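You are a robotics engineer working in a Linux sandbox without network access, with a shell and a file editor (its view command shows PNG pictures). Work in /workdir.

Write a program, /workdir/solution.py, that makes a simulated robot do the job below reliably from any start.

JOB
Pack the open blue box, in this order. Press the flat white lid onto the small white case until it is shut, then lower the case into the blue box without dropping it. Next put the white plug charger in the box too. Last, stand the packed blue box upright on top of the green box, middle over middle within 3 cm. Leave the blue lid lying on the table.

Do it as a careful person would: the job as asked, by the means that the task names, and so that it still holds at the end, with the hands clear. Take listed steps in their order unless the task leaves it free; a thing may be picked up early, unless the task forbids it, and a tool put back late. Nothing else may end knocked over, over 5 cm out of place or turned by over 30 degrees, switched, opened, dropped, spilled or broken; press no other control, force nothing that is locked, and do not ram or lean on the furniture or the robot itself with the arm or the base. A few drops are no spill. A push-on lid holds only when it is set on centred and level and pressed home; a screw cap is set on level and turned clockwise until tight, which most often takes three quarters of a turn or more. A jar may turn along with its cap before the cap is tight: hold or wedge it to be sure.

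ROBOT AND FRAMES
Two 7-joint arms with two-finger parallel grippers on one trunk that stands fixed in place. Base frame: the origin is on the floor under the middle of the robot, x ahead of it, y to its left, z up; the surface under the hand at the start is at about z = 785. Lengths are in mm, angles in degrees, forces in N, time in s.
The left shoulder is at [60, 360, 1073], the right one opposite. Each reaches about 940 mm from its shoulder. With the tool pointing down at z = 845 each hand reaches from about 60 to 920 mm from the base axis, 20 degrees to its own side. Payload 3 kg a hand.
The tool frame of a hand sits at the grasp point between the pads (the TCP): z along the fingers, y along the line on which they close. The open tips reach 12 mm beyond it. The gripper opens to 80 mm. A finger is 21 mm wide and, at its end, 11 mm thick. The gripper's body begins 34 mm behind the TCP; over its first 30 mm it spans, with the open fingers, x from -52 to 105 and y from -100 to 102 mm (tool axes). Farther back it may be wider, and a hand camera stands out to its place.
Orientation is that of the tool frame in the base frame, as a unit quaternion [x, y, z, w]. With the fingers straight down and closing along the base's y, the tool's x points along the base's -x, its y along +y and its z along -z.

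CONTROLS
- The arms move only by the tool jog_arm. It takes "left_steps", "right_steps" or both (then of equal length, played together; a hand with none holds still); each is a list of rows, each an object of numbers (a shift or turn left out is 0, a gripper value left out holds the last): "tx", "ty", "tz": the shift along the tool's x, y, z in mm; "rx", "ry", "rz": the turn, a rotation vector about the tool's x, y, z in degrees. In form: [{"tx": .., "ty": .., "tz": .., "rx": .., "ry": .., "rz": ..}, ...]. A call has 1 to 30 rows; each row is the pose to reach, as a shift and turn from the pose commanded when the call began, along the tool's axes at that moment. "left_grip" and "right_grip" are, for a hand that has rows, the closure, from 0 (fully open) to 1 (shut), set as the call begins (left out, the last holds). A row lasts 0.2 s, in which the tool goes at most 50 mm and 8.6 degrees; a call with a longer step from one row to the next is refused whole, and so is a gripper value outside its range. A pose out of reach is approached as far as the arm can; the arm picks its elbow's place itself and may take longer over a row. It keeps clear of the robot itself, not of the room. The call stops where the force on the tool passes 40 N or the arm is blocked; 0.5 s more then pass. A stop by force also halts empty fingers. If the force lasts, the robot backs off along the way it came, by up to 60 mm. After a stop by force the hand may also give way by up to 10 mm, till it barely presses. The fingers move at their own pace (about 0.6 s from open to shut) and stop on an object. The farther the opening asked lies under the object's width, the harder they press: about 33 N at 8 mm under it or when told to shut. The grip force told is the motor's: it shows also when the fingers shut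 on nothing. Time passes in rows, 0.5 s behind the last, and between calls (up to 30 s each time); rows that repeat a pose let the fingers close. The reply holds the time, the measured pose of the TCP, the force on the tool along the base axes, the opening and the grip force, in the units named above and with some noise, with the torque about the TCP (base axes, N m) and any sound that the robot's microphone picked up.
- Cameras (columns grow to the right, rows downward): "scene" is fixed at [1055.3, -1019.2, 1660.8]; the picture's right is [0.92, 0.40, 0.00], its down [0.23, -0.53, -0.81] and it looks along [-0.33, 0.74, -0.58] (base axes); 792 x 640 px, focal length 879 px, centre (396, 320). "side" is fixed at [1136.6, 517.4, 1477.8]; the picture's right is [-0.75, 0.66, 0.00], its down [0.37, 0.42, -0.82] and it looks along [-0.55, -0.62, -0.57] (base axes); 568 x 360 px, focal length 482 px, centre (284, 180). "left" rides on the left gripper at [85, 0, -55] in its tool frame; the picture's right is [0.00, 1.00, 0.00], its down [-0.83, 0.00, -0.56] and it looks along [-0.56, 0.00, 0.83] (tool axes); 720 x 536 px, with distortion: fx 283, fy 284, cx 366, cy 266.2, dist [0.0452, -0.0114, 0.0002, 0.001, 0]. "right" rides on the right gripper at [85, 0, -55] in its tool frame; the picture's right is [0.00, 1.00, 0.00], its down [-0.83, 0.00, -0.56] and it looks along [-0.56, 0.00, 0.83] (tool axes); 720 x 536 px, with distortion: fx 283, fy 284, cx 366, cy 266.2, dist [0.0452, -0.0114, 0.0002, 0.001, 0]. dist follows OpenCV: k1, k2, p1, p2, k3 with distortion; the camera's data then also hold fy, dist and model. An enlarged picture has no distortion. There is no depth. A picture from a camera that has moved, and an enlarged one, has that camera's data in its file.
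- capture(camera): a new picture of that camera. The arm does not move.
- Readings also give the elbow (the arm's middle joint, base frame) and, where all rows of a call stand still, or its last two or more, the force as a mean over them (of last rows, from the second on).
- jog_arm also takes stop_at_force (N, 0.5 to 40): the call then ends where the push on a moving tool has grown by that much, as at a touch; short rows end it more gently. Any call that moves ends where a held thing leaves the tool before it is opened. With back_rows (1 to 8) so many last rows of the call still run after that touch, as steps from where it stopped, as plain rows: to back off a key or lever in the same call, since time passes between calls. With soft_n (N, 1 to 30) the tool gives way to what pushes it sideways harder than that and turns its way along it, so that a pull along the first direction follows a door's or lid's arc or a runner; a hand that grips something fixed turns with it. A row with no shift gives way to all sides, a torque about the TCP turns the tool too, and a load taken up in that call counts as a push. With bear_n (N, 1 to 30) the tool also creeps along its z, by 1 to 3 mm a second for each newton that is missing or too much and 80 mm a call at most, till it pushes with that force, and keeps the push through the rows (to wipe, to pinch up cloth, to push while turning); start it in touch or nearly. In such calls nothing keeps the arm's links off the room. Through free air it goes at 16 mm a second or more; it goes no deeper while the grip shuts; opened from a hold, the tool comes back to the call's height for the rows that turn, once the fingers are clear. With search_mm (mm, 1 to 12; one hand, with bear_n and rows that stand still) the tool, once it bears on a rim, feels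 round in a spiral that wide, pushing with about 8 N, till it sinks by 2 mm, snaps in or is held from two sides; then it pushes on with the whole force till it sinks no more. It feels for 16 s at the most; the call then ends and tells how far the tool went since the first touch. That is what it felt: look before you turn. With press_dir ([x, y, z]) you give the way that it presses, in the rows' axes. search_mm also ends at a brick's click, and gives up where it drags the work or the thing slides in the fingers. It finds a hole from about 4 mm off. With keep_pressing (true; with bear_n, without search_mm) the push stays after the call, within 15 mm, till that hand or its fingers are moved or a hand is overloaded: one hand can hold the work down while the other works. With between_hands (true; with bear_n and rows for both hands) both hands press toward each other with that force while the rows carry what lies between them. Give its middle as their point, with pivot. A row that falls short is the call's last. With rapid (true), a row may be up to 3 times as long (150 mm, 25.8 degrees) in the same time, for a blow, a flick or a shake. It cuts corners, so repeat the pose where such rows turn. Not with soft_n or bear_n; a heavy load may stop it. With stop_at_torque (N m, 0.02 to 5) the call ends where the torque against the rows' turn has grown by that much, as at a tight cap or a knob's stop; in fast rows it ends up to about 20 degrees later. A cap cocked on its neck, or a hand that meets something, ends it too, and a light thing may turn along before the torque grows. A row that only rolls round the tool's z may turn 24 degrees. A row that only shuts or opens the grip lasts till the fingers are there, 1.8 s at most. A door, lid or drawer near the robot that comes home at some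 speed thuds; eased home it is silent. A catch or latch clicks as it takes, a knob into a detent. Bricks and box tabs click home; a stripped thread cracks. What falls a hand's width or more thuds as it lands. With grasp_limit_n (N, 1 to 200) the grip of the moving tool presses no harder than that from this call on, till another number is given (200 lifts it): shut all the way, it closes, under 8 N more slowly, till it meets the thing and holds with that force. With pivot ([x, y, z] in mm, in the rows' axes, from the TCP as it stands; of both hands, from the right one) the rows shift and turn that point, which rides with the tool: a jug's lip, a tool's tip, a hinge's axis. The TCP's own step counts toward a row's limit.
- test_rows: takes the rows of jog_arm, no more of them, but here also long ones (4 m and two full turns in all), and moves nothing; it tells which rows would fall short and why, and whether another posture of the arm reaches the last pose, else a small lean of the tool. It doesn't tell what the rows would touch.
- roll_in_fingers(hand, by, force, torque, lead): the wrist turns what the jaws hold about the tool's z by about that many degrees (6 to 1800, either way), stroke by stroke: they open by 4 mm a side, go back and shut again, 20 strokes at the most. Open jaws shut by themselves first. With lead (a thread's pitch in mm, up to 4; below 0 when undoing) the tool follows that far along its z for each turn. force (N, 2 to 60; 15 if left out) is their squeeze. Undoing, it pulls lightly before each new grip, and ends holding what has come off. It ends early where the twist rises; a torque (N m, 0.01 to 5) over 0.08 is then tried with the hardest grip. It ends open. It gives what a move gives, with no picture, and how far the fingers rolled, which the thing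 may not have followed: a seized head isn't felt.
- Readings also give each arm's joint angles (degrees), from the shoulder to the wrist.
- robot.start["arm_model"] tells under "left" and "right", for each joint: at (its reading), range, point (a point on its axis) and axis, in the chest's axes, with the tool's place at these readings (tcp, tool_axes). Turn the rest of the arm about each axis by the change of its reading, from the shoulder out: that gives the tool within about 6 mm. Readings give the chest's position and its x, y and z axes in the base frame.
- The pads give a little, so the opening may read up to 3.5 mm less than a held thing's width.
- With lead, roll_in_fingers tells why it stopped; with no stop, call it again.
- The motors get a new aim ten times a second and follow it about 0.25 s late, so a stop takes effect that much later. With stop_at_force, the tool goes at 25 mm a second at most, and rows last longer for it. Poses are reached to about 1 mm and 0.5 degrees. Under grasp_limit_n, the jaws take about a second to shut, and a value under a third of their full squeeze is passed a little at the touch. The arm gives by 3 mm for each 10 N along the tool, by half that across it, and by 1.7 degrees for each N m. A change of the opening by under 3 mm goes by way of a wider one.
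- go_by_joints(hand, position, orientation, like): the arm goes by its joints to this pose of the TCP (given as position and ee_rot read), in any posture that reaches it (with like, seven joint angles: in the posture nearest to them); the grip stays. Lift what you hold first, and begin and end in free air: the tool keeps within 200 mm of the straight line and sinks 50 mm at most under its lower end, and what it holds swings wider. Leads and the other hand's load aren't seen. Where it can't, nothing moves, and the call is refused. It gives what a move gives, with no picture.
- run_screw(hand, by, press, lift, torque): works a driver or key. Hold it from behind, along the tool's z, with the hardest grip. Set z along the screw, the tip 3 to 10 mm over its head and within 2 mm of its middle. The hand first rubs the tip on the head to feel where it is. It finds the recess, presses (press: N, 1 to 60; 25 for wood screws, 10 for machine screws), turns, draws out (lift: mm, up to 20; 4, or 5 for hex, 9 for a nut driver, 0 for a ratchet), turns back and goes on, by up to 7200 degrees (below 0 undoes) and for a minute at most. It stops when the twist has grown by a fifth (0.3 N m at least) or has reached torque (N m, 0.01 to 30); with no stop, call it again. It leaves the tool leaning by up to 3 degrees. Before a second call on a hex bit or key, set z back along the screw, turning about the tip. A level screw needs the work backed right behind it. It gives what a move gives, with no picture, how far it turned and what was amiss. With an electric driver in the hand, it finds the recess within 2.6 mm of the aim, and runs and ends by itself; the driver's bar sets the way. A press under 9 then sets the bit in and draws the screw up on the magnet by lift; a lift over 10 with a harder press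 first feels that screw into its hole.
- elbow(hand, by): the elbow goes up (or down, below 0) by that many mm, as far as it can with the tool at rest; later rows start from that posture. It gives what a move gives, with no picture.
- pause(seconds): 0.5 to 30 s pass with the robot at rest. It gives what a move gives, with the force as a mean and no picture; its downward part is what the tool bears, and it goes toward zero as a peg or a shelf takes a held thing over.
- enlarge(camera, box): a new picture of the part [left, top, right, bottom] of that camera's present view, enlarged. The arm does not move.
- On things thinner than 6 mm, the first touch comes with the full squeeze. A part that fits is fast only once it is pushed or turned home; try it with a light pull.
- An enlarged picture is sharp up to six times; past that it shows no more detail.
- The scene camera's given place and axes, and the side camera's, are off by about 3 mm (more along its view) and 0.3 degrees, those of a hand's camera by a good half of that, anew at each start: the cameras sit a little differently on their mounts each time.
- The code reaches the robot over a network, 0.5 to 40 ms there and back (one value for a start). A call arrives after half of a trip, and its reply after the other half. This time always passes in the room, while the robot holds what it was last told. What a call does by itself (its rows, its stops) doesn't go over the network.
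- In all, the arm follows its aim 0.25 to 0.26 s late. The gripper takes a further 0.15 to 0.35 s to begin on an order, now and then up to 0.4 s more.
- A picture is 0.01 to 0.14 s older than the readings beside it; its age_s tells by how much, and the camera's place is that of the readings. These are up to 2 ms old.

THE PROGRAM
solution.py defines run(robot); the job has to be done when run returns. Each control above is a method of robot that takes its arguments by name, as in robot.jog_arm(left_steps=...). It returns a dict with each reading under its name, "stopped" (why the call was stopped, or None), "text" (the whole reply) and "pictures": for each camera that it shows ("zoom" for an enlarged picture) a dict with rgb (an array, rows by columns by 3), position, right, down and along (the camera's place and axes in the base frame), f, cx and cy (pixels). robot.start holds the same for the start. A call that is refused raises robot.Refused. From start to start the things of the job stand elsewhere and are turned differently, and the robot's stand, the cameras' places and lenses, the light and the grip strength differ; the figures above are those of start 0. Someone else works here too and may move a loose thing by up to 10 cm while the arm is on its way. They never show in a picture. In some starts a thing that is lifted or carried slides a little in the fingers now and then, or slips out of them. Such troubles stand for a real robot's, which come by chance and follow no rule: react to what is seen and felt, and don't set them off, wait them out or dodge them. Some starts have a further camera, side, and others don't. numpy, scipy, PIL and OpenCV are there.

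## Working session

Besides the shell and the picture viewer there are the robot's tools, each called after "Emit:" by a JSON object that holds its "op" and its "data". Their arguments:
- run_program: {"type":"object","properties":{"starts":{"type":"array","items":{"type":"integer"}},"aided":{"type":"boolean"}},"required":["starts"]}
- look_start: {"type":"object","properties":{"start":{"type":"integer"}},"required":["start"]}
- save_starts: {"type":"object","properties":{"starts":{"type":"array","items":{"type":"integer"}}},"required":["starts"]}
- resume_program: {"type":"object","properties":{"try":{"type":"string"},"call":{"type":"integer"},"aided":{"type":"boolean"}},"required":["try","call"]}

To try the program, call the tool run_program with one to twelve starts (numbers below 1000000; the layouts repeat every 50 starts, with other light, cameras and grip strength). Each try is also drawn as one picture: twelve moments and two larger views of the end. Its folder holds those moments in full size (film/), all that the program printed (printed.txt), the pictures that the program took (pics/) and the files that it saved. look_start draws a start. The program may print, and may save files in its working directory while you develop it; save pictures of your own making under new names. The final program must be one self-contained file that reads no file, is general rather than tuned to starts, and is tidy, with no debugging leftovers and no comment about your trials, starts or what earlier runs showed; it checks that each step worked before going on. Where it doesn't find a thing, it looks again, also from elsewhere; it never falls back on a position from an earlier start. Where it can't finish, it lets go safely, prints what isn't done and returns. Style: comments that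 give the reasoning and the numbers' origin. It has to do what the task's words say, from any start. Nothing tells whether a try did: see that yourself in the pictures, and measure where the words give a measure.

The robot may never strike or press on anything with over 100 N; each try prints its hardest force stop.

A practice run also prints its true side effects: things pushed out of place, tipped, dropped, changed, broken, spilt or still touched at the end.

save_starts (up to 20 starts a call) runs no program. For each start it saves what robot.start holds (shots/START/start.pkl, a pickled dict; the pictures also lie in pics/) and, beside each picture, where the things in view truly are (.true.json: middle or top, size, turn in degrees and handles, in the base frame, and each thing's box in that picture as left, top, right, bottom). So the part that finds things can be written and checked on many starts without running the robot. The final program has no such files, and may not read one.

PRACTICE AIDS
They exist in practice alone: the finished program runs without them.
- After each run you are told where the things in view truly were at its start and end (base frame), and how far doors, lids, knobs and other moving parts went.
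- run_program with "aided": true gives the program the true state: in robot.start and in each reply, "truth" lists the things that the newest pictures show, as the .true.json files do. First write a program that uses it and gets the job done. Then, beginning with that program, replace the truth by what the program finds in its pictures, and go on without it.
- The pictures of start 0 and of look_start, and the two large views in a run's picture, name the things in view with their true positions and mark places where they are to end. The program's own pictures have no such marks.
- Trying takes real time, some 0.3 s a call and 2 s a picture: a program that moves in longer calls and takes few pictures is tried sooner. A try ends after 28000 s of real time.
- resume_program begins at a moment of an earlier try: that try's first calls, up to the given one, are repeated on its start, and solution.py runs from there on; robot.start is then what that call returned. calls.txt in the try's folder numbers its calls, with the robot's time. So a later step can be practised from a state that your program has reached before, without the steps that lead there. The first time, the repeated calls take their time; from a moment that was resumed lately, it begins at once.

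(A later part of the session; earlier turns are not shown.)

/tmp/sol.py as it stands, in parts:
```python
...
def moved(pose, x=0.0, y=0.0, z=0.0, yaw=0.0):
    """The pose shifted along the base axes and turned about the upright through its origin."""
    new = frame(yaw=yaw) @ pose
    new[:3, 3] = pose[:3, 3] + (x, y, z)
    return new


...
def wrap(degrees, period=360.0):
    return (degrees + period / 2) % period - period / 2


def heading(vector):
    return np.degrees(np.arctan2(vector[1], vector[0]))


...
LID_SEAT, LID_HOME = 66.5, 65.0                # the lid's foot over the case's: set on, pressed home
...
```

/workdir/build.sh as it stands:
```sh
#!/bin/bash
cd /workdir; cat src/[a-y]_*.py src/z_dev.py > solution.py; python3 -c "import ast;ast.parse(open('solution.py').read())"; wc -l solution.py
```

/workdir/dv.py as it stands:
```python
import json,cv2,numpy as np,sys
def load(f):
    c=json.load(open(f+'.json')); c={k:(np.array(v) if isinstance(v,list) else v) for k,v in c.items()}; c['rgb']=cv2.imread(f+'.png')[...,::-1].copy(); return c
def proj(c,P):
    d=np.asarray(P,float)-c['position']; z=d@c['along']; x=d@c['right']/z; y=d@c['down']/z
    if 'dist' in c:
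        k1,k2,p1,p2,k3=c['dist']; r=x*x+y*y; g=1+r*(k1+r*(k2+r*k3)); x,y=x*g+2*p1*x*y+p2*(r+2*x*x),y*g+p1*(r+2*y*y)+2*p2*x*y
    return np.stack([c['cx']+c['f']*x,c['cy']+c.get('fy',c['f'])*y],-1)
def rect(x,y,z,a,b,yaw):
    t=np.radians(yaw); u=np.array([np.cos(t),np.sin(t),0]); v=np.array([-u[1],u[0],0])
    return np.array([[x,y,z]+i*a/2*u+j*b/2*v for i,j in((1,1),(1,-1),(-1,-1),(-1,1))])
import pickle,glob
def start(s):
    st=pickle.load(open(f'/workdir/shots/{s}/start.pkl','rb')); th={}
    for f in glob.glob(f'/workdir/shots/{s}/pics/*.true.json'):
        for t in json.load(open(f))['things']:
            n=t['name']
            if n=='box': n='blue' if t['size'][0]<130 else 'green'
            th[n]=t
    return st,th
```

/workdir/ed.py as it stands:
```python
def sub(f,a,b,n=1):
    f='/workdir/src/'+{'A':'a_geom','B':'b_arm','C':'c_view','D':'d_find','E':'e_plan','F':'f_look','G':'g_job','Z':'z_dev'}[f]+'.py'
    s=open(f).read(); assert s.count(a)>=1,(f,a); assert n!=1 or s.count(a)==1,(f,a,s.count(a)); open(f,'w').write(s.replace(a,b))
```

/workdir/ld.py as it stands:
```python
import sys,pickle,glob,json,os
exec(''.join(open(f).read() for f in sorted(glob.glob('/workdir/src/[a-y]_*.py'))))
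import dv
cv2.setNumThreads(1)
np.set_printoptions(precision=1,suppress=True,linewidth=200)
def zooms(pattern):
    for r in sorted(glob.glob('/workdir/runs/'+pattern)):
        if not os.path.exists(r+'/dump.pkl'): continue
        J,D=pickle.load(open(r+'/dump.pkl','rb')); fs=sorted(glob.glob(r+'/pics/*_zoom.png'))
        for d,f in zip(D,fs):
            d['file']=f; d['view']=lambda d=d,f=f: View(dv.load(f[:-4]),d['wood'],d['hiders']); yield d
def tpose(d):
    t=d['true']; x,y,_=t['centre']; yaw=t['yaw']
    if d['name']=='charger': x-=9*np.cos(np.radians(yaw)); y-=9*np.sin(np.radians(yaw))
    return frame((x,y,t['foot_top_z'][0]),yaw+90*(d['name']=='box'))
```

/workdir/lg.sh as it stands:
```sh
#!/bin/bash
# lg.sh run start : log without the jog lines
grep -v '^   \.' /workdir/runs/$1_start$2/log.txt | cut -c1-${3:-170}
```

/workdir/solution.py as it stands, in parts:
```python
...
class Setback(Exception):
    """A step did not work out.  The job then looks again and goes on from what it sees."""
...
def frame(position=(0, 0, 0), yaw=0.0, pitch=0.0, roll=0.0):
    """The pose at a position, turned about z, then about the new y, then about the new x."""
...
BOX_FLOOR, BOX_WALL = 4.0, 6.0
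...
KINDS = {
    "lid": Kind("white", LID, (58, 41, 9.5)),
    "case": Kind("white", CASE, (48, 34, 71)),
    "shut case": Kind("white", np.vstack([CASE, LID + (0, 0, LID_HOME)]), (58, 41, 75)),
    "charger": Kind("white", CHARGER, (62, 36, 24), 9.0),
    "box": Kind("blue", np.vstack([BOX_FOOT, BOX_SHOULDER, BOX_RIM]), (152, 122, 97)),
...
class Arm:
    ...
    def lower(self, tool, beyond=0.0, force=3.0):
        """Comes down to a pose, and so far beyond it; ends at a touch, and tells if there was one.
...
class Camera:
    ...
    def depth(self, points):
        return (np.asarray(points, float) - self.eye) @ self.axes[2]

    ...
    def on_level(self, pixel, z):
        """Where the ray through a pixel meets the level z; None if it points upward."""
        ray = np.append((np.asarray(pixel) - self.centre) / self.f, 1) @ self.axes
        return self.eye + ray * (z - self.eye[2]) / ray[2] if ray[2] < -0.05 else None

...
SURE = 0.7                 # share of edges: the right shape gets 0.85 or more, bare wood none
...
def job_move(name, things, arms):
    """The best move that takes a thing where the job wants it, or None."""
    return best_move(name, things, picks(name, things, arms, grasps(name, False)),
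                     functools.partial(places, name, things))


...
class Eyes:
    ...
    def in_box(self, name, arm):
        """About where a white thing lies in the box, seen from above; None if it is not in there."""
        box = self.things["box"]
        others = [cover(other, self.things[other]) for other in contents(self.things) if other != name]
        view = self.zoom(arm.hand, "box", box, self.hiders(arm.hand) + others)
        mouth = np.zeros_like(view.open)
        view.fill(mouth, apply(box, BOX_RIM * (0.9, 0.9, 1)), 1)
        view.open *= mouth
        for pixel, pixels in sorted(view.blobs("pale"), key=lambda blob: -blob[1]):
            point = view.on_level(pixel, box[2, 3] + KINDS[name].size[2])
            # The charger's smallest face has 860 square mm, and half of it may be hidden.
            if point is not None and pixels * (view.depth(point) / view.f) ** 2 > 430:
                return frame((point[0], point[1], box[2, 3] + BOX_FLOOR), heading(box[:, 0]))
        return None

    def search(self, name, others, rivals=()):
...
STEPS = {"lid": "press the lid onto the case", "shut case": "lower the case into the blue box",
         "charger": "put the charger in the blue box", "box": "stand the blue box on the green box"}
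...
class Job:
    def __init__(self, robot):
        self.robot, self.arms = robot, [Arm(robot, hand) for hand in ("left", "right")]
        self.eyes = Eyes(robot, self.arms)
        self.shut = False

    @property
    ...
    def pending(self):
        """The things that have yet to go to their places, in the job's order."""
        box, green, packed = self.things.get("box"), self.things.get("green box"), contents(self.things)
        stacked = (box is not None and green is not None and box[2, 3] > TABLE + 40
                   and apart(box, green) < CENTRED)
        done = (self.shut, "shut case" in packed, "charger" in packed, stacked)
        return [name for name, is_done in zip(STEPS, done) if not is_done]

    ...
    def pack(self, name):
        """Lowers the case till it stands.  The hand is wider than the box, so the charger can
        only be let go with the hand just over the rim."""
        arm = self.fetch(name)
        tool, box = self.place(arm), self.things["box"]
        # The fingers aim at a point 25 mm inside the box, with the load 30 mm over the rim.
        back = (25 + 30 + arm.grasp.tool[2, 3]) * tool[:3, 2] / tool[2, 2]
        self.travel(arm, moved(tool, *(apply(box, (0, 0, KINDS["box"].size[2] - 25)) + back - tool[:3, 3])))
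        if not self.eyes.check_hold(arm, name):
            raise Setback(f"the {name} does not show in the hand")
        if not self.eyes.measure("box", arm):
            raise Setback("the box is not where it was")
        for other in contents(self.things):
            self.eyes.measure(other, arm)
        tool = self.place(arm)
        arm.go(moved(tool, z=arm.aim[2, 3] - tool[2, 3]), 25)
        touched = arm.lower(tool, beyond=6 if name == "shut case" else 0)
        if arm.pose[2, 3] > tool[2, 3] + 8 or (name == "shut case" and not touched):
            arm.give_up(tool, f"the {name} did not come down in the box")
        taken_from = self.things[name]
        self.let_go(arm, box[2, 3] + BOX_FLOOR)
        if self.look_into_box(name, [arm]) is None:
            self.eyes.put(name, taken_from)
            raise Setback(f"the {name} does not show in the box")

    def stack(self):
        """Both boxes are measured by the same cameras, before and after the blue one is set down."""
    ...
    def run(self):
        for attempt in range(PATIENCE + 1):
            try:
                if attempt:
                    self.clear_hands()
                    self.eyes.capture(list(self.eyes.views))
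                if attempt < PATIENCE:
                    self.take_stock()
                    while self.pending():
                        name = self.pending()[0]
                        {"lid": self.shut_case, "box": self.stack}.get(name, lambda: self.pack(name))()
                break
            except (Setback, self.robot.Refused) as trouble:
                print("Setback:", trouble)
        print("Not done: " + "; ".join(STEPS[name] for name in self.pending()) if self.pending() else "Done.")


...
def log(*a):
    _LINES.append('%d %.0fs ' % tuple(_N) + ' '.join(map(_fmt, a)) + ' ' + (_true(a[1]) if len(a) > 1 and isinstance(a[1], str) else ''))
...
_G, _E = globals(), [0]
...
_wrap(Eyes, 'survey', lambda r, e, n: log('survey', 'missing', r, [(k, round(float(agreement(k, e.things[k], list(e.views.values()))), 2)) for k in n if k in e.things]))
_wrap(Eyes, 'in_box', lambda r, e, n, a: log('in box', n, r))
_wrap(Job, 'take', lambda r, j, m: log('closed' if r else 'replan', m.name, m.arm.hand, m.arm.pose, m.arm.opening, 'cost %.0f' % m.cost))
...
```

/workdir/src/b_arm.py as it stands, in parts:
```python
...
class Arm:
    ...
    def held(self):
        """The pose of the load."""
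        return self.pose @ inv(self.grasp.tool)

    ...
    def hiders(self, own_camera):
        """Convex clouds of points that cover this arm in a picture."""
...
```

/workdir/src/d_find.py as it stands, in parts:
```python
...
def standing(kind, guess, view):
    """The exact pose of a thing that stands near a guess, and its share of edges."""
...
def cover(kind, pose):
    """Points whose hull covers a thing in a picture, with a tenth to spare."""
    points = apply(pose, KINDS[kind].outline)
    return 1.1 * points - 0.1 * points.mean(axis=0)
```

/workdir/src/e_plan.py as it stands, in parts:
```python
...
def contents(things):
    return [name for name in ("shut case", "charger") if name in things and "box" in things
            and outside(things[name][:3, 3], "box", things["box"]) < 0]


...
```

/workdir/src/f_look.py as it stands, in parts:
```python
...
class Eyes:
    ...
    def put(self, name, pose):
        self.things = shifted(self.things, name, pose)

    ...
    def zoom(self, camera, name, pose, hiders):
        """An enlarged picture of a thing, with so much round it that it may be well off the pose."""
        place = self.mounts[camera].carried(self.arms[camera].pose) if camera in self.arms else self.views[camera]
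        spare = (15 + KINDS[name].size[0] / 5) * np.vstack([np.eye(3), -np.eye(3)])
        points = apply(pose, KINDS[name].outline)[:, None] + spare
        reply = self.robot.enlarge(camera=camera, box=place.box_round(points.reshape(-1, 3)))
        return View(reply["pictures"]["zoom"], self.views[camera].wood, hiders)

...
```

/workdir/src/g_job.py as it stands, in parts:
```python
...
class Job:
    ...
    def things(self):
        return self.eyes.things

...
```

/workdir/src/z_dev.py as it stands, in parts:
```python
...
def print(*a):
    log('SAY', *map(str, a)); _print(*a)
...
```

Emit:
{"op": "run_program", "data": {"starts": [5,26,21,24,19,12,25,29], "aided": true}}

```text
start 5: the program ran to its end; ended at 212 s after 129 calls; force stops 0; side effects: none; picture: runs/025_start5/film.png
truly, at the start (base frame, mm): small case middle [769.0, 67.0, 820.0], turned 102.0 degrees; box middle [622.0, -178.0, 833.0], turned 143.0 degrees; plug charger middle [803.0, -91.0, 797.0], turned 172.0 degrees; box middle [430.0, 69.0, 824.0], turned 124.0 degrees; stop button middle [794.0, 358.0, 884.0], slid to 0.0 (shut 0.0, open 6.0); curled paper middle [580.0, -489.0, 803.0]; stop button box middle [827.0, 372.0, 827.0], turned 24.0 degrees; box lid middle [367.0, -350.0, 798.0], turned 90.0 degrees
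truly, at the end (base frame, mm): small case middle [411.0, 97.0, 903.0], turned 125.0 degrees; box middle [431.0, 68.0, 912.0], turned -145.0 degrees; plug charger middle [448.0, 46.0, 880.0], turned -55.0 degrees; box middle [430.0, 69.0, 824.0], turned 124.0 degrees; box lid middle [367.0, -350.0, 798.0], turned 90.0 degrees; curled paper middle [580.0, -489.0, 803.0]; small case lid middle [411.0, 97.0, 938.0], turned -55.0 degrees; turntable switch middle [545.0, -765.0, 835.0], turned to -9.0 degrees (shut -9.0, open 9.0)
truly, parts that move: stop button slides from 0 (shut) to 6 (open) mm: 0 at the start, 0 to 0 on the way, 0 at the end; turntable switch turns from -9 (shut) to 9 (open) degrees: -9 at the start, -9 to -9 on the way, -9 at the end; right table drawer slides from 0 (shut) to 340 (open) mm: 0 at the start, 0 to 0 on the way, 0 at the end; middle table drawer slides from 0 (shut) to 340 (open) mm: 0 at the start, 0 to 0 on the way, 0 at the end
INJECT lid (785.8 73.6 907.7 y-258.5 t0)
Setback: the lid slipped out of the fingers
Done.

start 26: the program ran to its end; ended at 158 s after 97 calls; force stops 0; side effects: none; picture: runs/025_start26/film.png
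truly, at the start (base frame, mm): small case middle [666.0, 242.0, 820.0], turned 120.0 degrees; box middle [398.0, -228.0, 833.0], turned 114.0 degrees; plug charger middle [727.0, -136.0, 797.0], turned 65.0 degrees; box middle [296.0, 126.0, 824.0], turned -123.0 degrees; stop button middle [794.0, 408.0, 884.0], slid to 0.0 (shut 0.0, open 6.0); box lid middle [320.0, -413.0, 798.0], turned 90.0 degrees; curled paper middle [580.0, -439.0, 803.0]
truly, at the end (base frame, mm): small case middle [313.0, 157.0, 903.0], turned 55.0 degrees; box middle [293.0, 129.0, 912.0], turned 146.0 degrees; plug charger middle [277.0, 103.0, 880.0], turned 55.0 degrees; box middle [296.0, 126.0, 824.0], turned -123.0 degrees; box lid middle [320.0, -413.0, 798.0], turned 90.0 degrees; curled paper middle [580.0, -439.0, 803.0]; small case lid middle [313.0, 157.0, 938.0], turned 55.0 degrees; turntable switch middle [546.0, -715.0, 835.0], turned to -9.0 degrees (shut -9.0, open 9.0); turntable platter middle [410.0, -780.0, 837.0], turned to -0.0 degrees (shut 0.0, open 360.0); scan turntable middle [435.0, -780.0, 809.0], turned 90.0 degrees
truly, parts that move: stop button slides from 0 (shut) to 6 (open) mm: 0 at the start, 0 to 0 on the way, 0 at the end; turntable switch turns from -9 (shut) to 9 (open) degrees: -9 at the start, -9 to -9 on the way, -9 at the end; turntable platter turns from 0 (shut) to 360 (open) degrees: -0 at the start, -0 to -0 on the way, -0 at the end; right table drawer slides from 0 (shut) to 340 (open) mm: 0 at the start, 0 to 0 on the way, 0 at the end; middle table drawer slides from 0 (shut) to 340 (open) mm: 0 at the start, 0 to 0 on the way, 0 at the end
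INJECT lid (823.9 140.4 880.6 y-270.0 t0)
Setback: the lid slipped out of the fingers
Done.

start 21: the program ran to its end; ended at 156 s after 100 calls; force stops 0; side effects: none; picture: runs/025_start21/film.png
truly, at the start (base frame, mm): small case middle [697.0, -55.0, 820.0], turned 176.0 degrees; box middle [600.0, -189.0, 833.0], turned -120.0 degrees; plug charger middle [861.0, -159.0, 797.0], turned 29.0 degrees; box middle [314.0, -66.0, 824.0], turned -173.0 degrees; stop button middle [794.0, 308.0, 884.0], slid to 0.0 (shut 0.0, open 6.0); curled paper middle [580.0, -539.0, 803.0]; box lid middle [280.0, -400.0, 798.0], turned 90.0 degrees
truly, at the end (base frame, mm): small case middle [281.0, -67.0, 903.0], turned -172.0 degrees; box middle [317.0, -63.0, 912.0], turned -83.0 degrees; plug charger middle [346.0, -58.0, 880.0], turned 8.0 degrees; box middle [314.0, -66.0, 824.0], turned -173.0 degrees; box lid middle [280.0, -400.0, 798.0], turned 90.0 degrees; curled paper middle [580.0, -539.0, 803.0]
truly, parts that move: stop button slides from 0 (shut) to 6 (open) mm: 0 at the start, 0 to 0 on the way, 0 at the end; right table drawer slides from 0 (shut) to 340 (open) mm: 0 at the start, 0 to 0 on the way, 0 at the end; middle table drawer slides from 0 (shut) to 340 (open) mm: 0 at the start, 0 to 0 on the way, 0 at the end
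INJECT charger (852.0 -162.5 905.8 y28.5 t0)
Setback: the charger slipped out of the fingers
Done.

start 24: the program ran to its end; ended at 152 s after 94 calls; force stops 0; side effects: none; picture: runs/025_start24/film.png
truly, at the start (base frame, mm): small case middle [703.0, 104.0, 820.0], turned 0.0 degrees; box middle [793.0, -333.0, 833.0], turned 31.0 degrees; plug charger middle [764.0, -77.0, 797.0], turned -164.0 degrees; box middle [581.0, -121.0, 824.0], turned -157.0 degrees; stop button middle [794.0, 408.0, 884.0], slid to 0.0 (shut 0.0, open 6.0); curled paper middle [580.0, -439.0, 803.0]; small case lid middle [820.0, 136.0, 790.0], turned 90.0 degrees; stop button box middle [827.0, 423.0, 827.0], turned 24.0 degrees
truly, at the end (base frame, mm): small case middle [564.0, -88.0, 903.0], turned -64.0 degrees; box middle [580.0, -120.0, 912.0], turned 25.0 degrees; plug charger middle [592.0, -174.0, 899.0], turned -100.0 degrees; box middle [581.0, -121.0, 824.0], turned -157.0 degrees; box lid middle [320.0, -414.0, 798.0], turned 90.0 degrees; curled paper middle [580.0, -439.0, 803.0]; turntable switch middle [546.0, -715.0, 835.0], turned to -9.0 degrees (shut -9.0, open 9.0); turntable platter middle [410.0, -780.0, 837.0], turned to -0.0 degrees (shut 0.0, open 360.0); scan turntable middle [435.0, -780.0, 809.0], turned 90.0 degrees
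truly, parts that move: stop button slides from 0 (shut) to 6 (open) mm: 0 at the start, 0 to 0 on the way, 0 at the end; turntable switch turns from -9 (shut) to 9 (open) degrees: -9 at the start, -9 to -9 on the way, -9 at the end; turntable platter turns from 0 (shut) to 360 (open) degrees: -0 at the start, -0 to -0 on the way, -0 at the end; right table drawer slides from 0 (shut) to 340 (open) mm: 0 at the start, 0 to 0 on the way, 0 at the end; middle table drawer slides from 0 (shut) to 340 (open) mm: 0 at the start, 0 to 0 on the way, 0 at the end
INJECT charger (793.9 -328.8 910.4 y-238.2 t0)
Setback: the charger slipped out of the fingers
Done.

start 19: the program ran to its end; ended at 368 s after 95 calls; force stops 0; side effects: white case was dropped, not set down; picture: runs/025_start19/film.png
truly, at the start (base frame, mm): small case middle [716.0, 110.0, 820.0], turned -151.0 degrees; box middle [564.0, 206.0, 833.0], turned 25.0 degrees; plug charger middle [377.0, -26.0, 797.0], turned -169.0 degrees; box middle [757.0, -223.0, 824.0], turned -3.0 degrees; small case lid middle [430.0, -97.0, 790.0], turned -90.0 degrees; stop button middle [456.0, -408.0, 884.0], slid to 0.0 (shut 0.0, open 6.0); stop button box middle [423.0, -422.0, 827.0], turned -156.0 degrees
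truly, at the end (base frame, mm): small case middle [563.0, 201.0, 824.0], turned -65.0 degrees; box middle [564.0, 206.0, 833.0], turned 25.0 degrees; plug charger middle [377.0, -26.0, 797.0], turned -169.0 degrees; box middle [757.0, -223.0, 824.0], turned -3.0 degrees; stop button middle [456.0, -408.0, 884.0], slid to 0.0 (shut 0.0, open 6.0); stop button box middle [423.0, -422.0, 827.0], turned -156.0 degrees; small case lid middle [563.0, 201.0, 859.0], turned -65.0 degrees; curled paper middle [670.0, 439.0, 803.0]
truly, parts that move: stop button slides from 0 (shut) to 6 (open) mm: 0 at the start, 0 to 0 on the way, 0 at the end; right table drawer slides from 0 (shut) to 340 (open) mm: 0 at the start, 0 to 0 on the way, 0 at the end; middle table drawer slides from 0 (shut) to 340 (open) mm: 0 at the start, 0 to 0 on the way, 0 at the end
INJECT shut case (560.6 204.1 910.5 y-245.7 t1)
Setback: the shut case slipped out of the fingers
Setback: no way was found to move the charger
Setback: no way was found to move the charger
Setback: no way was found to move the charger
Setback: no way was found to move the charger
Setback: no way was found to move the charger
Setback: no way was found to move the charger
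Setback: no way was found to move the charger
Setback: no way was found to move the charger
Setback: no way was found to move the charger
Setback: no way was found to move the charger
Setback: no way was found to move the charger
Not done: put the charger in the blue box; stand the blue box on the green box

start 12: the program ran to its end; ended at 196 s after 122 calls; force stops 0; side effects: none; picture: runs/025_start12/film.png
truly, at the start (base frame, mm): small case middle [686.0, 67.0, 820.0], turned -105.0 degrees; box middle [754.0, -216.0, 833.0], turned -81.0 degrees; plug charger middle [738.0, -72.0, 797.0], turned 171.0 degrees; box middle [481.0, -61.0, 824.0], turned -14.0 degrees; small case lid middle [820.0, 172.0, 790.0], turned 90.0 degrees; stop button middle [794.0, 408.0, 884.0], slid to 0.0 (shut 0.0, open 6.0); curled paper middle [580.0, -439.0, 803.0]; box lid middle [320.0, -378.0, 798.0], turned 90.0 degrees; stop button box middle [827.0, 423.0, 827.0], turned 24.0 degrees
truly, at the end (base frame, mm): small case middle [447.0, -55.0, 903.0], turned -15.0 degrees; box middle [480.0, -62.0, 912.0], turned 75.0 degrees; plug charger middle [512.0, -71.0, 880.0], turned 165.0 degrees; box middle [481.0, -61.0, 824.0], turned -14.0 degrees; box lid middle [320.0, -378.0, 798.0], turned 90.0 degrees; curled paper middle [580.0, -439.0, 803.0]; turntable switch middle [546.0, -715.0, 835.0], turned to -9.0 degrees (shut -9.0, open 9.0); turntable platter middle [410.0, -780.0, 837.0], turned to -0.0 degrees (shut 0.0, open 360.0); scan turntable middle [435.0, -780.0, 809.0], turned 90.0 degrees
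truly, parts that move: stop button slides from 0 (shut) to 6 (open) mm: 0 at the start, 0 to 0 on the way, 0 at the end; turntable switch turns from -9 (shut) to 9 (open) degrees: -9 at the start, -9 to -9 on the way, -9 at the end; turntable platter turns from 0 (shut) to 360 (open) degrees: -0 at the start, -0 to -0 on the way, -0 at the end; right table drawer slides from 0 (shut) to 340 (open) mm: 0 at the start, 0 to 0 on the way, 0 at the end; middle table drawer slides from 0 (shut) to 340 (open) mm: 0 at the start, 0 to 0 on the way, 0 at the end
INJECT shut case (687.6 65.4 905.3 y74.2 t0)
Setback: the shut case slipped out of the fingers
Setback: the fingers met something on their way to the charger
Done.

start 25: the program ran to its end; ended at 165 s after 102 calls; force stops 0; side effects: none; picture: runs/025_start25/film.png
truly, at the start (base frame, mm): small case middle [400.0, -167.0, 820.0], turned -36.0 degrees; box middle [632.0, 154.0, 833.0], turned 172.0 degrees; plug charger middle [594.0, -193.0, 797.0], turned -160.0 degrees; box middle [779.0, -467.0, 824.0], turned -62.0 degrees; stop button middle [506.0, -458.0, 884.0], slid to 0.0 (shut 0.0, open 6.0); small case lid middle [442.0, -300.0, 790.0], turned -90.0 degrees; stop button box middle [473.0, -472.0, 827.0], turned -156.0 degrees; curled paper middle [720.0, 389.0, 803.0]; box lid middle [942.0, 250.0, 798.0], turned -90.0 degrees
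truly, at the end (base frame, mm): small case middle [748.0, -483.0, 903.0], turned -154.0 degrees; box middle [778.0, -466.0, 912.0], turned 116.0 degrees; plug charger middle [806.0, -452.0, 880.0], turned -154.0 degrees; box middle [779.0, -467.0, 824.0], turned -63.0 degrees; stop button middle [506.0, -458.0, 884.0], slid to 0.0 (shut 0.0, open 6.0); stop button box middle [473.0, -472.0, 827.0], turned -156.0 degrees; small case lid middle [748.0, -483.0, 938.0], turned -154.0 degrees
truly, parts that move: stop button slides from 0 (shut) to 6 (open) mm: 0 at the start, 0 to 0 on the way, 0 at the end; middle table drawer slides from 0 (shut) to 340 (open) mm: 0 at the start, 0 to 0 on the way, 0 at the end; right table drawer slides from 0 (shut) to 340 (open) mm: 0 at the start, 0 to 0 on the way, 0 at the end
INJECT box (634.6 159.0 889.8 y82.0 t0)
Setback: the box slipped out of the fingers
Done.

start 29: the program ran to its end; ended at 208 s after 133 calls; force stops 0; side effects: none; picture: runs/025_start29/film.png
truly, at the start (base frame, mm): small case middle [844.0, -256.0, 820.0], turned -110.0 degrees; box middle [726.0, -341.0, 833.0], turned -164.0 degrees; plug charger middle [726.0, -56.0, 797.0], turned 168.0 degrees; box middle [524.0, 128.0, 824.0], turned -156.0 degrees; box lid middle [370.0, -514.0, 798.0], turned 90.0 degrees; curled paper middle [630.0, -539.0, 803.0]; stop button middle [844.0, 308.0, 884.0], slid to 0.0 (shut 0.0, open 6.0)
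truly, at the end (base frame, mm): small case middle [554.0, 147.0, 903.0], turned -156.0 degrees; box middle [523.0, 128.0, 912.0], turned 114.0 degrees; plug charger middle [497.0, 117.0, 880.0], turned 24.0 degrees; box middle [524.0, 128.0, 824.0], turned -156.0 degrees; box lid middle [364.0, -504.0, 798.0], turned 89.0 degrees; curled paper middle [630.0, -539.0, 803.0]; small case lid middle [554.0, 147.0, 938.0], turned 24.0 degrees
truly, parts that move: stop button slides from 0 (shut) to 6 (open) mm: 0 at the start, 0 to 0 on the way, 0 at the end; middle table drawer slides from 0 (shut) to 340 (open) mm: 0 at the start, 0 to 0 on the way, 0 at the end; turntable platter turns from 0 (shut) to 360 (open) degrees: -0 at the start, -0 to -0 on the way, -0 at the end; turntable switch turns from -9 (shut) to 9 (open) degrees: -9 at the start, -9 to -9 on the way, -9 at the end
INJECT box (533.6 102.8 890.0 y-246.3 t0)
Setback: the box slipped out of the fingers
Setback: the box is not where it was
Setback: the fingers met something on their way to the box
Done.
```

```bash
cd /workdir && ./lg.sh 025 29 170 | sed -n '/INJECT/,$p' | head -50; echo; ./lg.sh 025 12 170 | sed -n '/INJECT/,$p' | head -32; echo;  ./lg.sh 025 5 170 | sed -n '/INJECT/,$p' | head -16
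```

```text
82 144s SAY INJECT box (533.6 102.8 890.0 y-246.3 t0) 
85 148s after box TRUE(531 103 864 y-66 t0)
86 149s SAY Setback: the box slipped out of the fingers 
91 152s survey missing [] [('green box', 1.98), ('box', 0.37)] 
94 161s measure box right (185.3 -713.1 785.0 y-246.8 t0) False 0.00 5.05 TRUE(403 -511 811 y214 t0)
95 162s SAY Setback: the box is not where it was 
100 165s survey missing [] [('green box', 1.99), ('box', 1.2)] 
103 174s measure box right (401.0 -512.9 811.0 y-145.3 t0) True 0.90 5.05 TRUE(403 -511 811 y214 t0)
106 178s SAY Setback: the fingers met something on their way to the box 
112 180s survey missing [] [('green box', 1.99), ('box', 1.21)] 
115 184s measure box right (400.8 -512.1 811.0 y-145.5 t0) True 0.93 5.05 TRUE(403 -511 811 y214 t0)
118 189s closed box right (433.9 -560.3 887.7 y34.6 t0) 5.20 cost 25 TRUE(403 -511 811 y214 t0)
124 197s both box (528.2 123.1 889.0 y-154.7 t0) guess (524.4 125.0 889.0 y-155.4 t0) 0.74 TRUE(527 127 890 y205 t0)
124 197s both green box (524.7 125.4 785.0 y24.7 t0) 0.88 TRUE(524 128 785 y-156 t0)
126 201s lowered box (544.6 74.1 940.9 y24.1 t0) [ 0.1 -0.3 -0.8] True TRUE(523 128 864 y204 t0)
133 207s both box (524.7 126.1 864.0 y-155.1 t0) guess (524.7 125.1 864.0 y-155.1 t0) 1.12 TRUE(523 128 864 y204 t0)
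133 207s both green box (526.7 126.4 785.0 y24.7 t0) 1.04 TRUE(524 128 785 y-156 t0)
133 207s SAY Done. 
133 207s END cpu 37 

30 64s SAY INJECT shut case (687.6 65.4 905.3 y74.2 t0) 
33 67s after shut case TRUE(687 67 785 y-106 t0)
34 70s SAY Setback: the shut case slipped out of the fingers 
39 74s survey missing [] [('green box', 2.1), ('box', 1.13), ('shut case', 1.7), ('charger', 1.03)] 
42 82s measure shut case right (688.5 65.8 785.0 y74.4 t0) True 1.00 3.60 TRUE(687 67 785 y-106 t0)
45 87s closed shut case right (689.0 65.5 858.7 y74.4 t0) 40.30 cost 34 TRUE(690 67 785 y-106 t0)
48 91s in hand shut case right (756.3 -215.0 912.3 y8.9 t0) True 0.93 [-1.7 -1.4  0. ] 0.22 TRUE(756 -214 914 y-171 t0)
49 91s measure box right (754.3 -216.9 785.0 y-171.3 t0) True 0.95 3.60 TRUE(754 -216 785 y9 t0)
51 100s lowered shut case (785.7 -209.9 863.0 y8.7 t0) [-1.1  0.5 -1. ] True TRUE(788 -209 789 y-171 t0)
55 104s measure box right (754.7 -216.3 785.0 y-171.5 t0) True 1.00 3.60 TRUE(754 -216 785 y9 t0)
56 104s in box shut case (782.1 -211.6 789.0 y-171.5 t0) TRUE(788 -209 789 y-171 t0)
59 109s measure box right (753.6 -216.7 785.0 y-171.3 t0) True 0.99 3.60 TRUE(754 -216 785 y9 t0)
62 114s closed box right (762.4 -274.5 864.4 y8.7 t0) 5.00 cost 65 TRUE(754 -217 785 y9 t0)
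66 121s lowered box (797.8 -319.9 864.4 y-269.9 t0) [-0.2  0.1  1.7] True TRUE(739 -319 785 y90 t0)
69 124s measure box right (740.1 -320.7 785.0 y-89.7 t0) True 0.98 3.60 TRUE(739 -319 785 y90 t0)
73 132s measure charger right (749.9 -73.7 785.0 y-188.6 t0) True 1.00 2.81 TRUE(743 -87 785 y172 t0)
76 136s SAY Setback: the fingers met something on their way to the charger 
83 141s identified charger (734.5 -124.7 785.0 y-188.2 t0) (736.1 -124.8 785.0 y-188.3 t0) 1.00 TRUE(735 -124 785 y172 t0)
83 141s survey missing [] [('green box', 1.99), ('box', 1.41), ('charger', 1.22)] 
87 153s measure charger right (733.9 -125.3 785.0 y-188.4 t0) True 0.95 3.29 TRUE(735 -124 785 y172 t0)
90 159s closed charger right (735.1 -125.1 803.8 y-8.6 t0) 34.90 cost 43 TRUE(734 -125 785 y171 t0)
93 163s in hand charger right (740.7 -317.5 910.1 y-269.6 t1) True 0.94 [ 1.3 -0.   1.6] 0.76 TRUE(741 -318 911 y91 t0)
94 163s measure box right (739.5 -319.0 785.0 y-90.0 t0) True 0.89 3.29 TRUE(739 -319 785 y90 t0)
95 163s measure shut case right (738.1 -284.3 789.0 y89.7 t0) True 0.82 1.89 TRUE(738 -285 789 y-90 t0)
97 168s lowered charger (739.0 -361.7 863.2 y-89.9 t1) [-0.6 -1.6  0.1] False TRUE(739 -361 844 y90 t0)
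101 172s measure box right (739.6 -318.4 785.0 y-89.7 t0) True 0.98 1.89 TRUE(739 -319 785 y90 t0)
102 172s in box charger (738.8 -357.5 789.0 y-89.7 t0) TRUE(739 -361 789 y90 t0)
105 175s measure box right (739.2 -317.7 785.0 y-89.7 t0) True 0.93 1.89 TRUE(739 -319 785 y90 t0)
108 180s closed box right (797.4 -317.3 862.2 y-89.8 t0) 5.10 cost 27 TRUE(739 -319 785 y90 t0)
113 186s both box (483.1 -64.0 887.3 y-13.3 t0) guess (480.2 -62.1 887.3 y-14.0 t0) 0.92 TRUE(482 -63 888 y166 t0)
113 186s both green box (481.7 -62.7 785.0 y75.8 t0) 0.94 TRUE(481 -61 785 y-14 t0)
115 190s lowered box (494.1 -4.9 941.5 y-14.9 t0) [ 0.2 -0.2 -0.2] True TRUE(481 -62 864 y165 t0)

15 34s SAY INJECT lid (785.8 73.6 907.7 y-258.5 t0) 
18 38s after lid TRUE(857 87 785 y42 t0)
19 39s SAY Setback: the lid slipped out of the fingers 
26 43s identified lid (858.3 85.0 785.0 y42.8 t0) (859.5 85.5 785.0 y41.8 t0) 1.00 TRUE(857 87 785 y42 t0)
26 43s survey missing [] [('green box', 2.13), ('box', 2.03), ('case', 1.09), ('lid', 1.1), ('charger', 1.0)] 
29 62s measure case left (770.0 65.4 785.0 y-78.1 t0) True 0.97 1.41 TRUE(769 67 785 y102 t0)
32 66s closed case left (770.0 65.3 850.7 y-78.1 t0) 33.60 cost 38 TRUE(769 67 785 y102 t0)
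35 70s lowered case (659.7 79.7 873.6 y-89.8 t0) [-0.3 -0.3 -1.4] False TRUE(659 82 808 y90 t0)
36 73s lowered case (660.2 80.9 850.9 y-89.8 t0) [0.2 0.9 0.9] True TRUE(660 83 785 y90 t0)
39 76s measure case left (660.8 81.5 785.0 y-89.8 t0) True 0.93 1.30 TRUE(660 83 785 y90 t0)
43 86s measure lid left (858.6 86.3 785.0 y41.5 t0) True 1.00 1.75 TRUE(857 87 785 y42 t0)
46 92s closed lid left (859.3 84.5 801.8 y-48.6 t20) 57.50 cost 123 TRUE(857 87 785 y42 t0)
49 98s lowered lid (698.9 -39.4 827.2 y-120.0 t20) [-1.1  0.6  0.1] False TRUE(700 -37 811 y-30 t1)
50 100s lowered lid (700.5 -39.8 801.7 y-120.0 t20) [ 0.5  0.2 -0.4] True TRUE(702 -37 785 y-30 t0)
53 103s measure lid left (702.5 -37.7 785.0 y-29.6 t0) True 1.00 1.78 TRUE(702 -37 785 y-30 t0)
58 110s measure lid left (701.8 -38.2 785.0 y-29.8 t0) True 1.00 1.49 TRUE(702 -37 785 y-30 t0)
```

View /workdir/runs/025_start29/film.png

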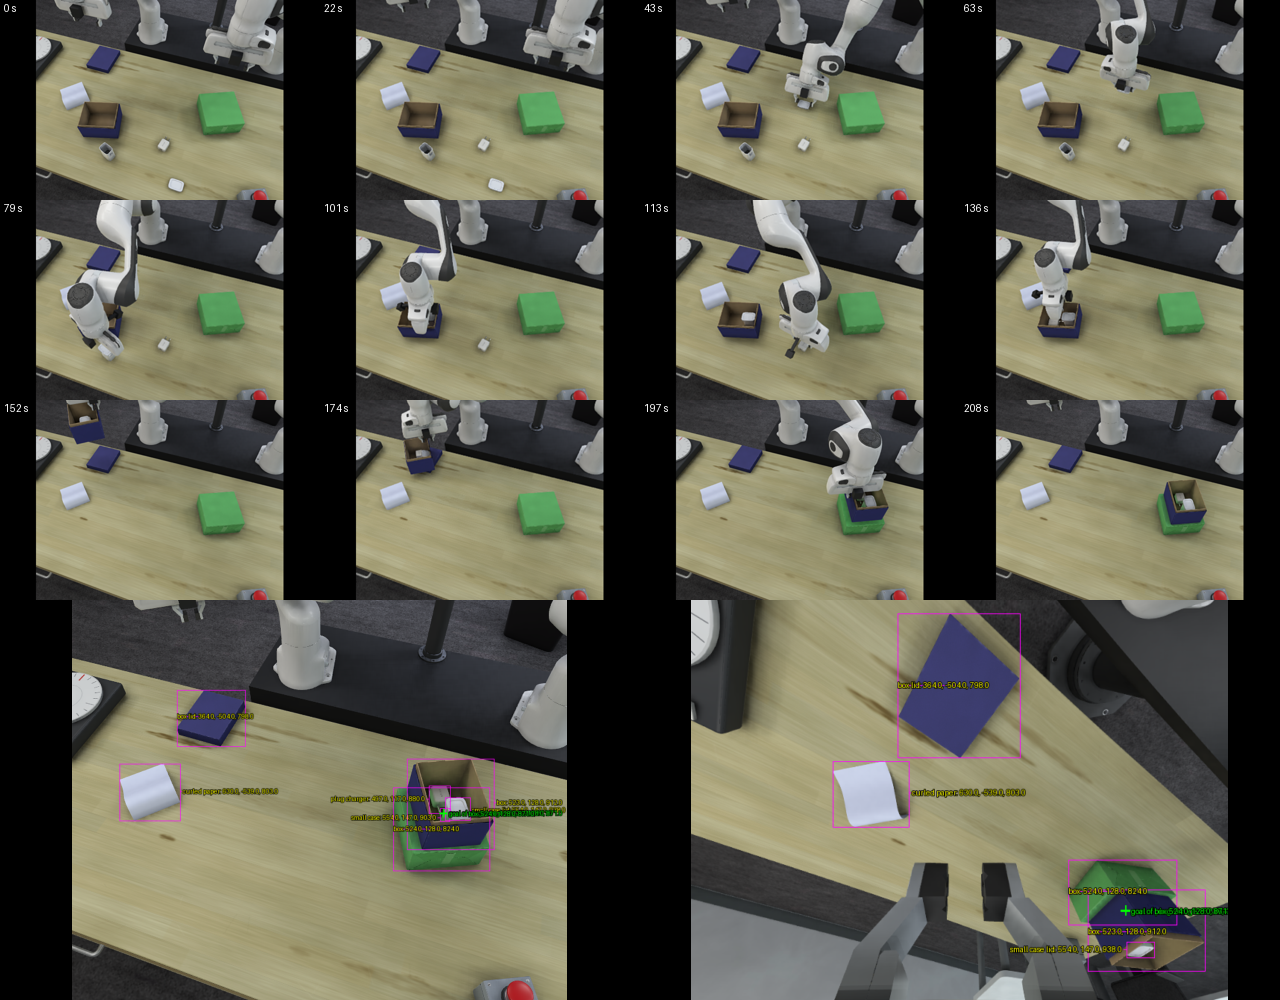

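```bash
cd /workdir && grep -n '' runs/025_start29/log.txt | sed -n '/closed box/,/not where/p' | head -24 | cut -c1-230; grep -h -A3 'after ' runs/025_*/log.txt | grep '^   \.' | cut -c1-80
```

```text
92:80 138s closed box right (669.3 -358.9 863.1 y-254.0 t0) 4.90 cost 21 TRUE(725 -341 785 y-74 t0)
93:   .81 r [ 668.9 -359.2  966.6] o4.9 F[ 0.7 -0.2 -2. ] n5   {'case': ([714.0, -307.0, 928.0], -74.0, 0), 'blue': ([724.0, -342.0, 937.0], -164.0, 0), 'rger': ([732.0, -370.0, 905.0], 106.0, 0), ' lid': ([714.0, -307.0, 963.0], 
94:   .82 r [480.4  79.2 967.6] o4.9 F[ 0.7  0.3 -1.6] n20   {'case': ([518.0, 137.0, 930.0], -67.0, 0), 'blue': ([533.0, 104.0, 939.0], -156.0, 0), 'rger': ([545.0, 77.0, 906.0], 114.0, 0), ' lid': ([518.0, 137.0, 964.0], 113.0, 
95:82 144s SAY INJECT box (533.6 102.8 890.0 y-246.3 t0) 
96:   .83 r [480.4  79.2 967.6] o19.1 F[ 0.6 -0.1  0.6] n4   {'case': ([518.0, 137.0, 903.0], -67.0, 0), 'blue': ([533.0, 104.0, 912.0], -156.0, 0), 'rger': ([544.0, 77.0, 880.0], 114.0, 0), ' lid': ([518.0, 137.0, 938.0], 113.0, 
97:   .84 r [480.4  79.1 967.6] o1.2 F[ 0.  -0.4 -0.2] n4   {'case': ([516.0, 136.0, 903.0], -67.0, 0), 'blue': ([531.0, 103.0, 912.0], -156.0, 0), 'rger': ([542.0, 76.0, 880.0], 114.0, 0), ' lid': ([516.0, 136.0, 938.0], 113.0, 0
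98:85 148s after box TRUE(531 103 864 y-66 t0)
99:   .86 r [470.6 100.6 967.7] o1.2 F[-0.6 -0.3  2.1] n1   {'case': ([507.0, 158.0, 903.0], -67.0, 0), 'blue': ([521.0, 125.0, 912.0], -156.0, 0), 'rger': ([532.0, 98.0, 880.0], 114.0, 0), ' lid': ([507.0, 158.0, 938.0], 113.0, 0
100:86 149s SAY Setback: the box slipped out of the fingers 
101:   .87 r [ 379.2 -478.9 1121.1] o1.3 F[ 0.3 -0.2  0. ] n14   {'case': ([441.0, -501.0, 1054.0], -146.0, 3), 'blue': ([411.0, -522.0, 1063.0], 125.0, 3), 'rger': ([386.0, -537.0, 1031.0], 35.0, 3), ' lid': ([442.0, -502.0, 1089
102:91 152s survey missing [] [('green box', 1.98), ('box', 0.37)] 
103:   .92 r [ 379.6 -478.8 1121.2] o28.2 F[ 1.1 -0.1  0. ] n5 thud  {}
104:   .93 r [ 132.2 -737.5  921.7] o28.2 F[-0.5  0.1  0.5] n13   {}
105:94 161s measure box right (185.3 -713.1 785.0 y-246.8 t0) False 0.00 5.05 TRUE(403 -511 811 y214 t0)
106:   .95 r [ 133.  -738.6  951.7] o28.2 F[-0.4  0.1  0.3] n2   {}
107:95 162s SAY Setback: the box is not where it was 
126:118 189s closed box right (433.9 -560.3 887.7 y34.6 t0) 5.20 cost 25 TRUE(403 -511 811 y214 t0)
127:   .119 r [ 433.8 -559.7  967.2] o5.2 F[ 0.9 -0.4 -2.5] n4   {'case': ([421.0, -474.0, 933.0], -146.0, 24), 'blue': ([403.0, -511.0, 939.0], 125.0, 0), 'rger': ([379.0, -527.0, 906.0], 35.0, 0), ' lid': ([413.0, -462.0, 965.0]
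128:   .120 r [522.2 -72.2 967. ] o5.2 F[ 0.1 -0.2 -0.9] n20   {'case': ([520.0, 15.0, 932.0], -153.0, 24), 'blue': ([498.0, -19.0, 938.0], 117.0, 0), 'rger': ([472.0, -33.0, 906.0], 27.0, 0), ' lid': ([514.0, 27.0, 964.0], 27.0, 
129:   .121 r [548.4  72.1 966.6] o5.2 F[-0.5  0.3 -1.6] n6   {'case': ([557.0, 146.0, 930.0], -156.0, 0), 'blue': ([527.0, 126.0, 939.0], 115.0, 0), 'rger': ([500.0, 115.0, 906.0], 25.0, 0), ' lid': ([557.0, 145.0, 964.0], 24.0, 
130:124 197s both box (528.2 123.1 889.0 y-154.7 t0) guess (524.4 125.0 889.0 y-155.4 t0) 0.74 TRUE(527 127 890 y205 t0)
131:124 197s both green box (524.7 125.4 785.0 y24.7 t0) 0.88 TRUE(524 128 785 y-156 t0)
132:   .125 r [544.7  74.3 967.3] o5.2 F[ 0.   0.5 -1.2] n1   {'case': ([554.0, 147.0, 930.0], -156.0, 0), 'blue': ([523.0, 128.0, 939.0], 114.0, 0), 'rger': ([497.0, 117.0, 907.0], 24.0, 0), ' lid': ([554.0, 147.0, 965.0], 24.0, 
133:   .126 r [544.6  74.1 940.9] o5.2 F[ 0.4  1.9 -1.9] n14  stopped in row 12 (right hand): F; cmd on the row's line, as far along as the tool got {'case': ([554.0, 147.0, 904.0], -156.0, 0), 'blue': ([523.0, 128.0, 913.0], 114.
   .34 r [ 754.4 -213.   987.1] o0.0 F[-0.4  1.6  0. ] n12   {}
   .35 r [ 381.  -479.2 1121.7] o0.0 F[ 0.6  0.4 -0.4] n11   {}
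   .35 l [577.1 177.6 988. ] o0.1 F[-0.3  0.1  0.6] n2   {}
   .36 l [ 378.3  478.  1119.8] o0.1 F[ 0.   0.4 -0.5] n9   {}
   .53 r [ 587.9 -183.   933.5] o0.0 F[0.7 0.2 0.3] n11   {'blue': ([600.0, -189
   .54 r [ 381.7 -482.9 1116.8] o0.0 F[-0.6  0.2  0.5] n10   {}
   .58 r [ 814.6 -370.   928.5] o0.2 F[ 0.2 -0.5  0.1] n2   {'blue': ([793.0, -3
   .59 r [ 379.6 -479.9 1119. ] o0.2 F[0.9 0.1 0.2] n11   {}
   .74 r [ 714.7 -299.4  969.7] o0.0 F[-0.7  0.   0.3] n20   {}
   .75 r [ 377.  -482.4 1121.2] o0.0 F[-0.1  0.  -0.2] n10   {}
   .16 l [685.  248.  921.1] o0.0 F[-0.1  0.4 -0.5] n8   {'case': ([666.0, 242.0
   .17 l [ 380.3  478.9 1119.7] o0.0 F[ 0.   0.8 -1.5] n10   {}
   .86 r [470.6 100.6 967.7] o1.2 F[-0.6 -0.3  2.1] n1   {'case': ([507.0, 158.0
   .87 r [ 379.2 -478.9 1121.1] o1.3 F[ 0.3 -0.2  0. ] n14   {'case': ([441.0, -
   .19 l [770.6  67.  878.9] o0.0 F[-1.2  0.3  0.6] n2   {'case': ([769.0, 67.0,
   .20 l [770.4  67.3 908.8] o0.0 F[-0.1 -0.8  0.5] n1   {'case': ([769.0, 67.0,
```

```bash
cd /workdir && python3 - <<'E'
from ed import sub
sub('B','''        if self.load and self.opening < 2.5:   # even the box's wall is twice as thick
''','''        if self.load and self.opening < 0.6:   # even the top of the box's liner reads twice that
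''')
sub('F','''        guess, hiders = self.things[name], self.hiders(arm.hand)
        if arm.load:
            hiders.append(cover(arm.load, arm.held()))
        view = self.zoom(arm.hand, name, guess, hiders)
        pose, edges = standing(name, moved(guess, z=self.too_high[arm.hand]), view)
''','''        kind, guess, hiders = name, self.things[name], self.hiders(arm.hand)
        if name == "shut case" and name in contents(self.things):     # there only its lid shows well
            kind, guess = "lid", moved(guess, z=LID_HOME)
        if arm.load:
            hiders.append(cover(arm.load, arm.held()))
        view = self.zoom(arm.hand, kind, guess, hiders)
        pose, edges = standing(kind, moved(guess, z=self.too_high[arm.hand]), view)
''')
sub('F','''        self.put(name, moved(pose, z=guess[2, 3] - pose[2, 3]))
        return True

    def check_hold''','''        self.put(name, moved(pose, z=self.things[name][2, 3] - pose[2, 3]))
        return True

    def check_hold''')
E
cat > t_inbox.py <<'E'
exec(open('ld.py').read())
for pat in ('019*','025*'):
  for d in zooms(pat):
    if d['name']=='shut case' and abs(d['guess'][2,3]-789)<1 and d['load']=='charger':
        v=d['view'](); g=moved(d['guess'],z=d['high'])
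        p,e=standing('shut case',g,v); q,f=standing('lid',moved(g,z=LID_HOME),v); t=tpose(d)
        print(d['file'].split('/')[3],'%.2f %.2f'%(e,f),(p-t)[:3,3],(q-t)[:3,3]-(0,0,65),'%.1f'%wrap(heading(q[:,0])-heading(t[:,0]),180))
E
python3 t_inbox.py
```

```text
019_start105 0.70 0.90 [ 2.7  1.3 -1.4] [ 1.3  0.3 -2.7] 0.3
019_start107 0.58 0.57 [-3.4  3.6 -0.2] [-0.6  0.2 -0.1] -0.8
019_start112 0.30 0.53 [17.1  2.3 -0.7] [-7.9  1.3 -0.7] 24.7
019_start119 0.86 0.90 [-1.6 -1.6 -1.6] [-1.3 -2.3 -2.3] -0.4
019_start130 0.38 0.92 [ 0.5  2.  -2.5] [-0.8  0.7 -3.1] 0.4
019_start131 0.55 0.52 [-0.8 -2.1  1.8] [ 2.2 -4.5  1.8] -9.3
019_start132 0.85 0.79 [-1.7 -2.3  3.1] [-1.6 -2.2  3. ] 0.3
019_start133 0.58 0.60 [0.  3.7 2.8] [ 1.1 -1.8  2.5] -16.9
019_start135 0.30 0.27 [-2.  -2.  -1.9] [14.9 -8.2 -1.9] -6.3
019_start136 0.77 0.96 [-1.1  1.3 -1.1] [-1.5  1.2 -1. ] 0.6
019_start136 0.47 0.54 [21.9 10.3 -0. ] [-11.1  -4.4  -0.8] 3.2
019_start138 0.68 0.48 [-1.   2.8 -3.3] [ 1.9  3.1 -3.2] -7.9
019_start139 0.50 0.42 [-2.1 -1.4  0.7] [ 15.4 -17.5   1.4] -8.2
025_start12 0.82 0.82 [0.1 0.7 1.9] [ 0.1 -0.1  1.1] -0.4
025_start21 0.80 0.65 [ 0.5 -1.1  1.2] [ 3.5 -2.8  1.9] 0.2
025_start24 0.45 0.85 [-1.2  2.3  2.4] [1.  1.  1.1] 0.2
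025_start25 0.52 0.73 [ 1.4 -0.6  0.8] [ 2.2  1.  -0.4] 1.0
025_start26 0.40 0.70 [29.5 12.1 -1.7] [ 4.1  1.6 -2.5] -0.0
025_start29 0.30 0.57 [-2.7  2.1  5. ] [-0.9 -2.4  4.1] -1.2
025_start5 0.28 0.68 [14.8 17.4 -1.7] [-1.3  0.6 -1.9] 0.7
```

```bash
cd /workdir && python3 - <<'E'
from ed import sub
sub('F','''            point = view.on_level(pixel, box[2, 3] + KINDS[name].size[2])
            # The charger's smallest face has 860 square mm, and half of it may be hidden.
            if point is not None and pixels * (view.depth(point) / view.f) ** 2 > 430:
                return frame((point[0], point[1], box[2, 3] + BOX_FLOOR), heading(box[:, 0]))
        return None
''','''            point = view.on_level(pixel, floor + KINDS[name].size[2])
            # The charger's smallest face has 860 square mm, and half of it may be hidden.
            if point is None or pixels * (view.depth(point) / view.f) ** 2 < 430:
                continue
            pose = frame((point[0], point[1], floor), heading(box[:, 0]))
            if name == "charger":
                return pose
            # Unless its lid shows on top, the case has fallen over, and its top is 34 mm lower.
            lid, edges = standing("lid", moved(pose, z=LID_HOME + self.too_high[arm.hand]), view)
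            return moved(lid, z=floor - lid[2, 3]) if edges > SURE else moved(pose, z=-34)
        return None
''')
sub('F','''        box = self.things["box"]
        others =''','''        box, floor = self.things["box"], self.things["box"][2, 3] + BOX_FLOOR
        others =''')
sub('G','''        self.shut = False
''','''        self.shut = self.lowered = False       # what was felt of the case: its snap, its landing
''')
sub('G','''        done = (self.shut, "shut case" in packed, "charger" in packed, stacked)
''','''        # A case that has slipped into the box is lowered anew, if the fingers can get at it.
        cased = "shut case" in packed and (self.lowered or not job_move("shut case", self.things, self.arms))
        done = (self.shut, cased, "charger" in packed, stacked)
''')
sub('G','''            raise Setback(f"the {name} does not show in the box")
''','''            raise Setback(f"the {name} does not show in the box")
        self.lowered |= name == "shut case"
''')
sub('G','''        print("Not done: " + "; ".join(STEPS[name] for name in self.pending()) if self.pending() else "Done.")
''','''        undone = [STEPS[name] for name in STEPS if name in self.pending() or name == "shut case" and not self.lowered]
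        print("Not done: " + "; ".join(undone) if undone else "Done.")
''')
sub('Z',"log('in box', n, r))","log('in box', n, r, _E[0]))")
E
./build.sh; cat src/z_fault.txt >> solution.py
```

```text
1468 solution.py
```

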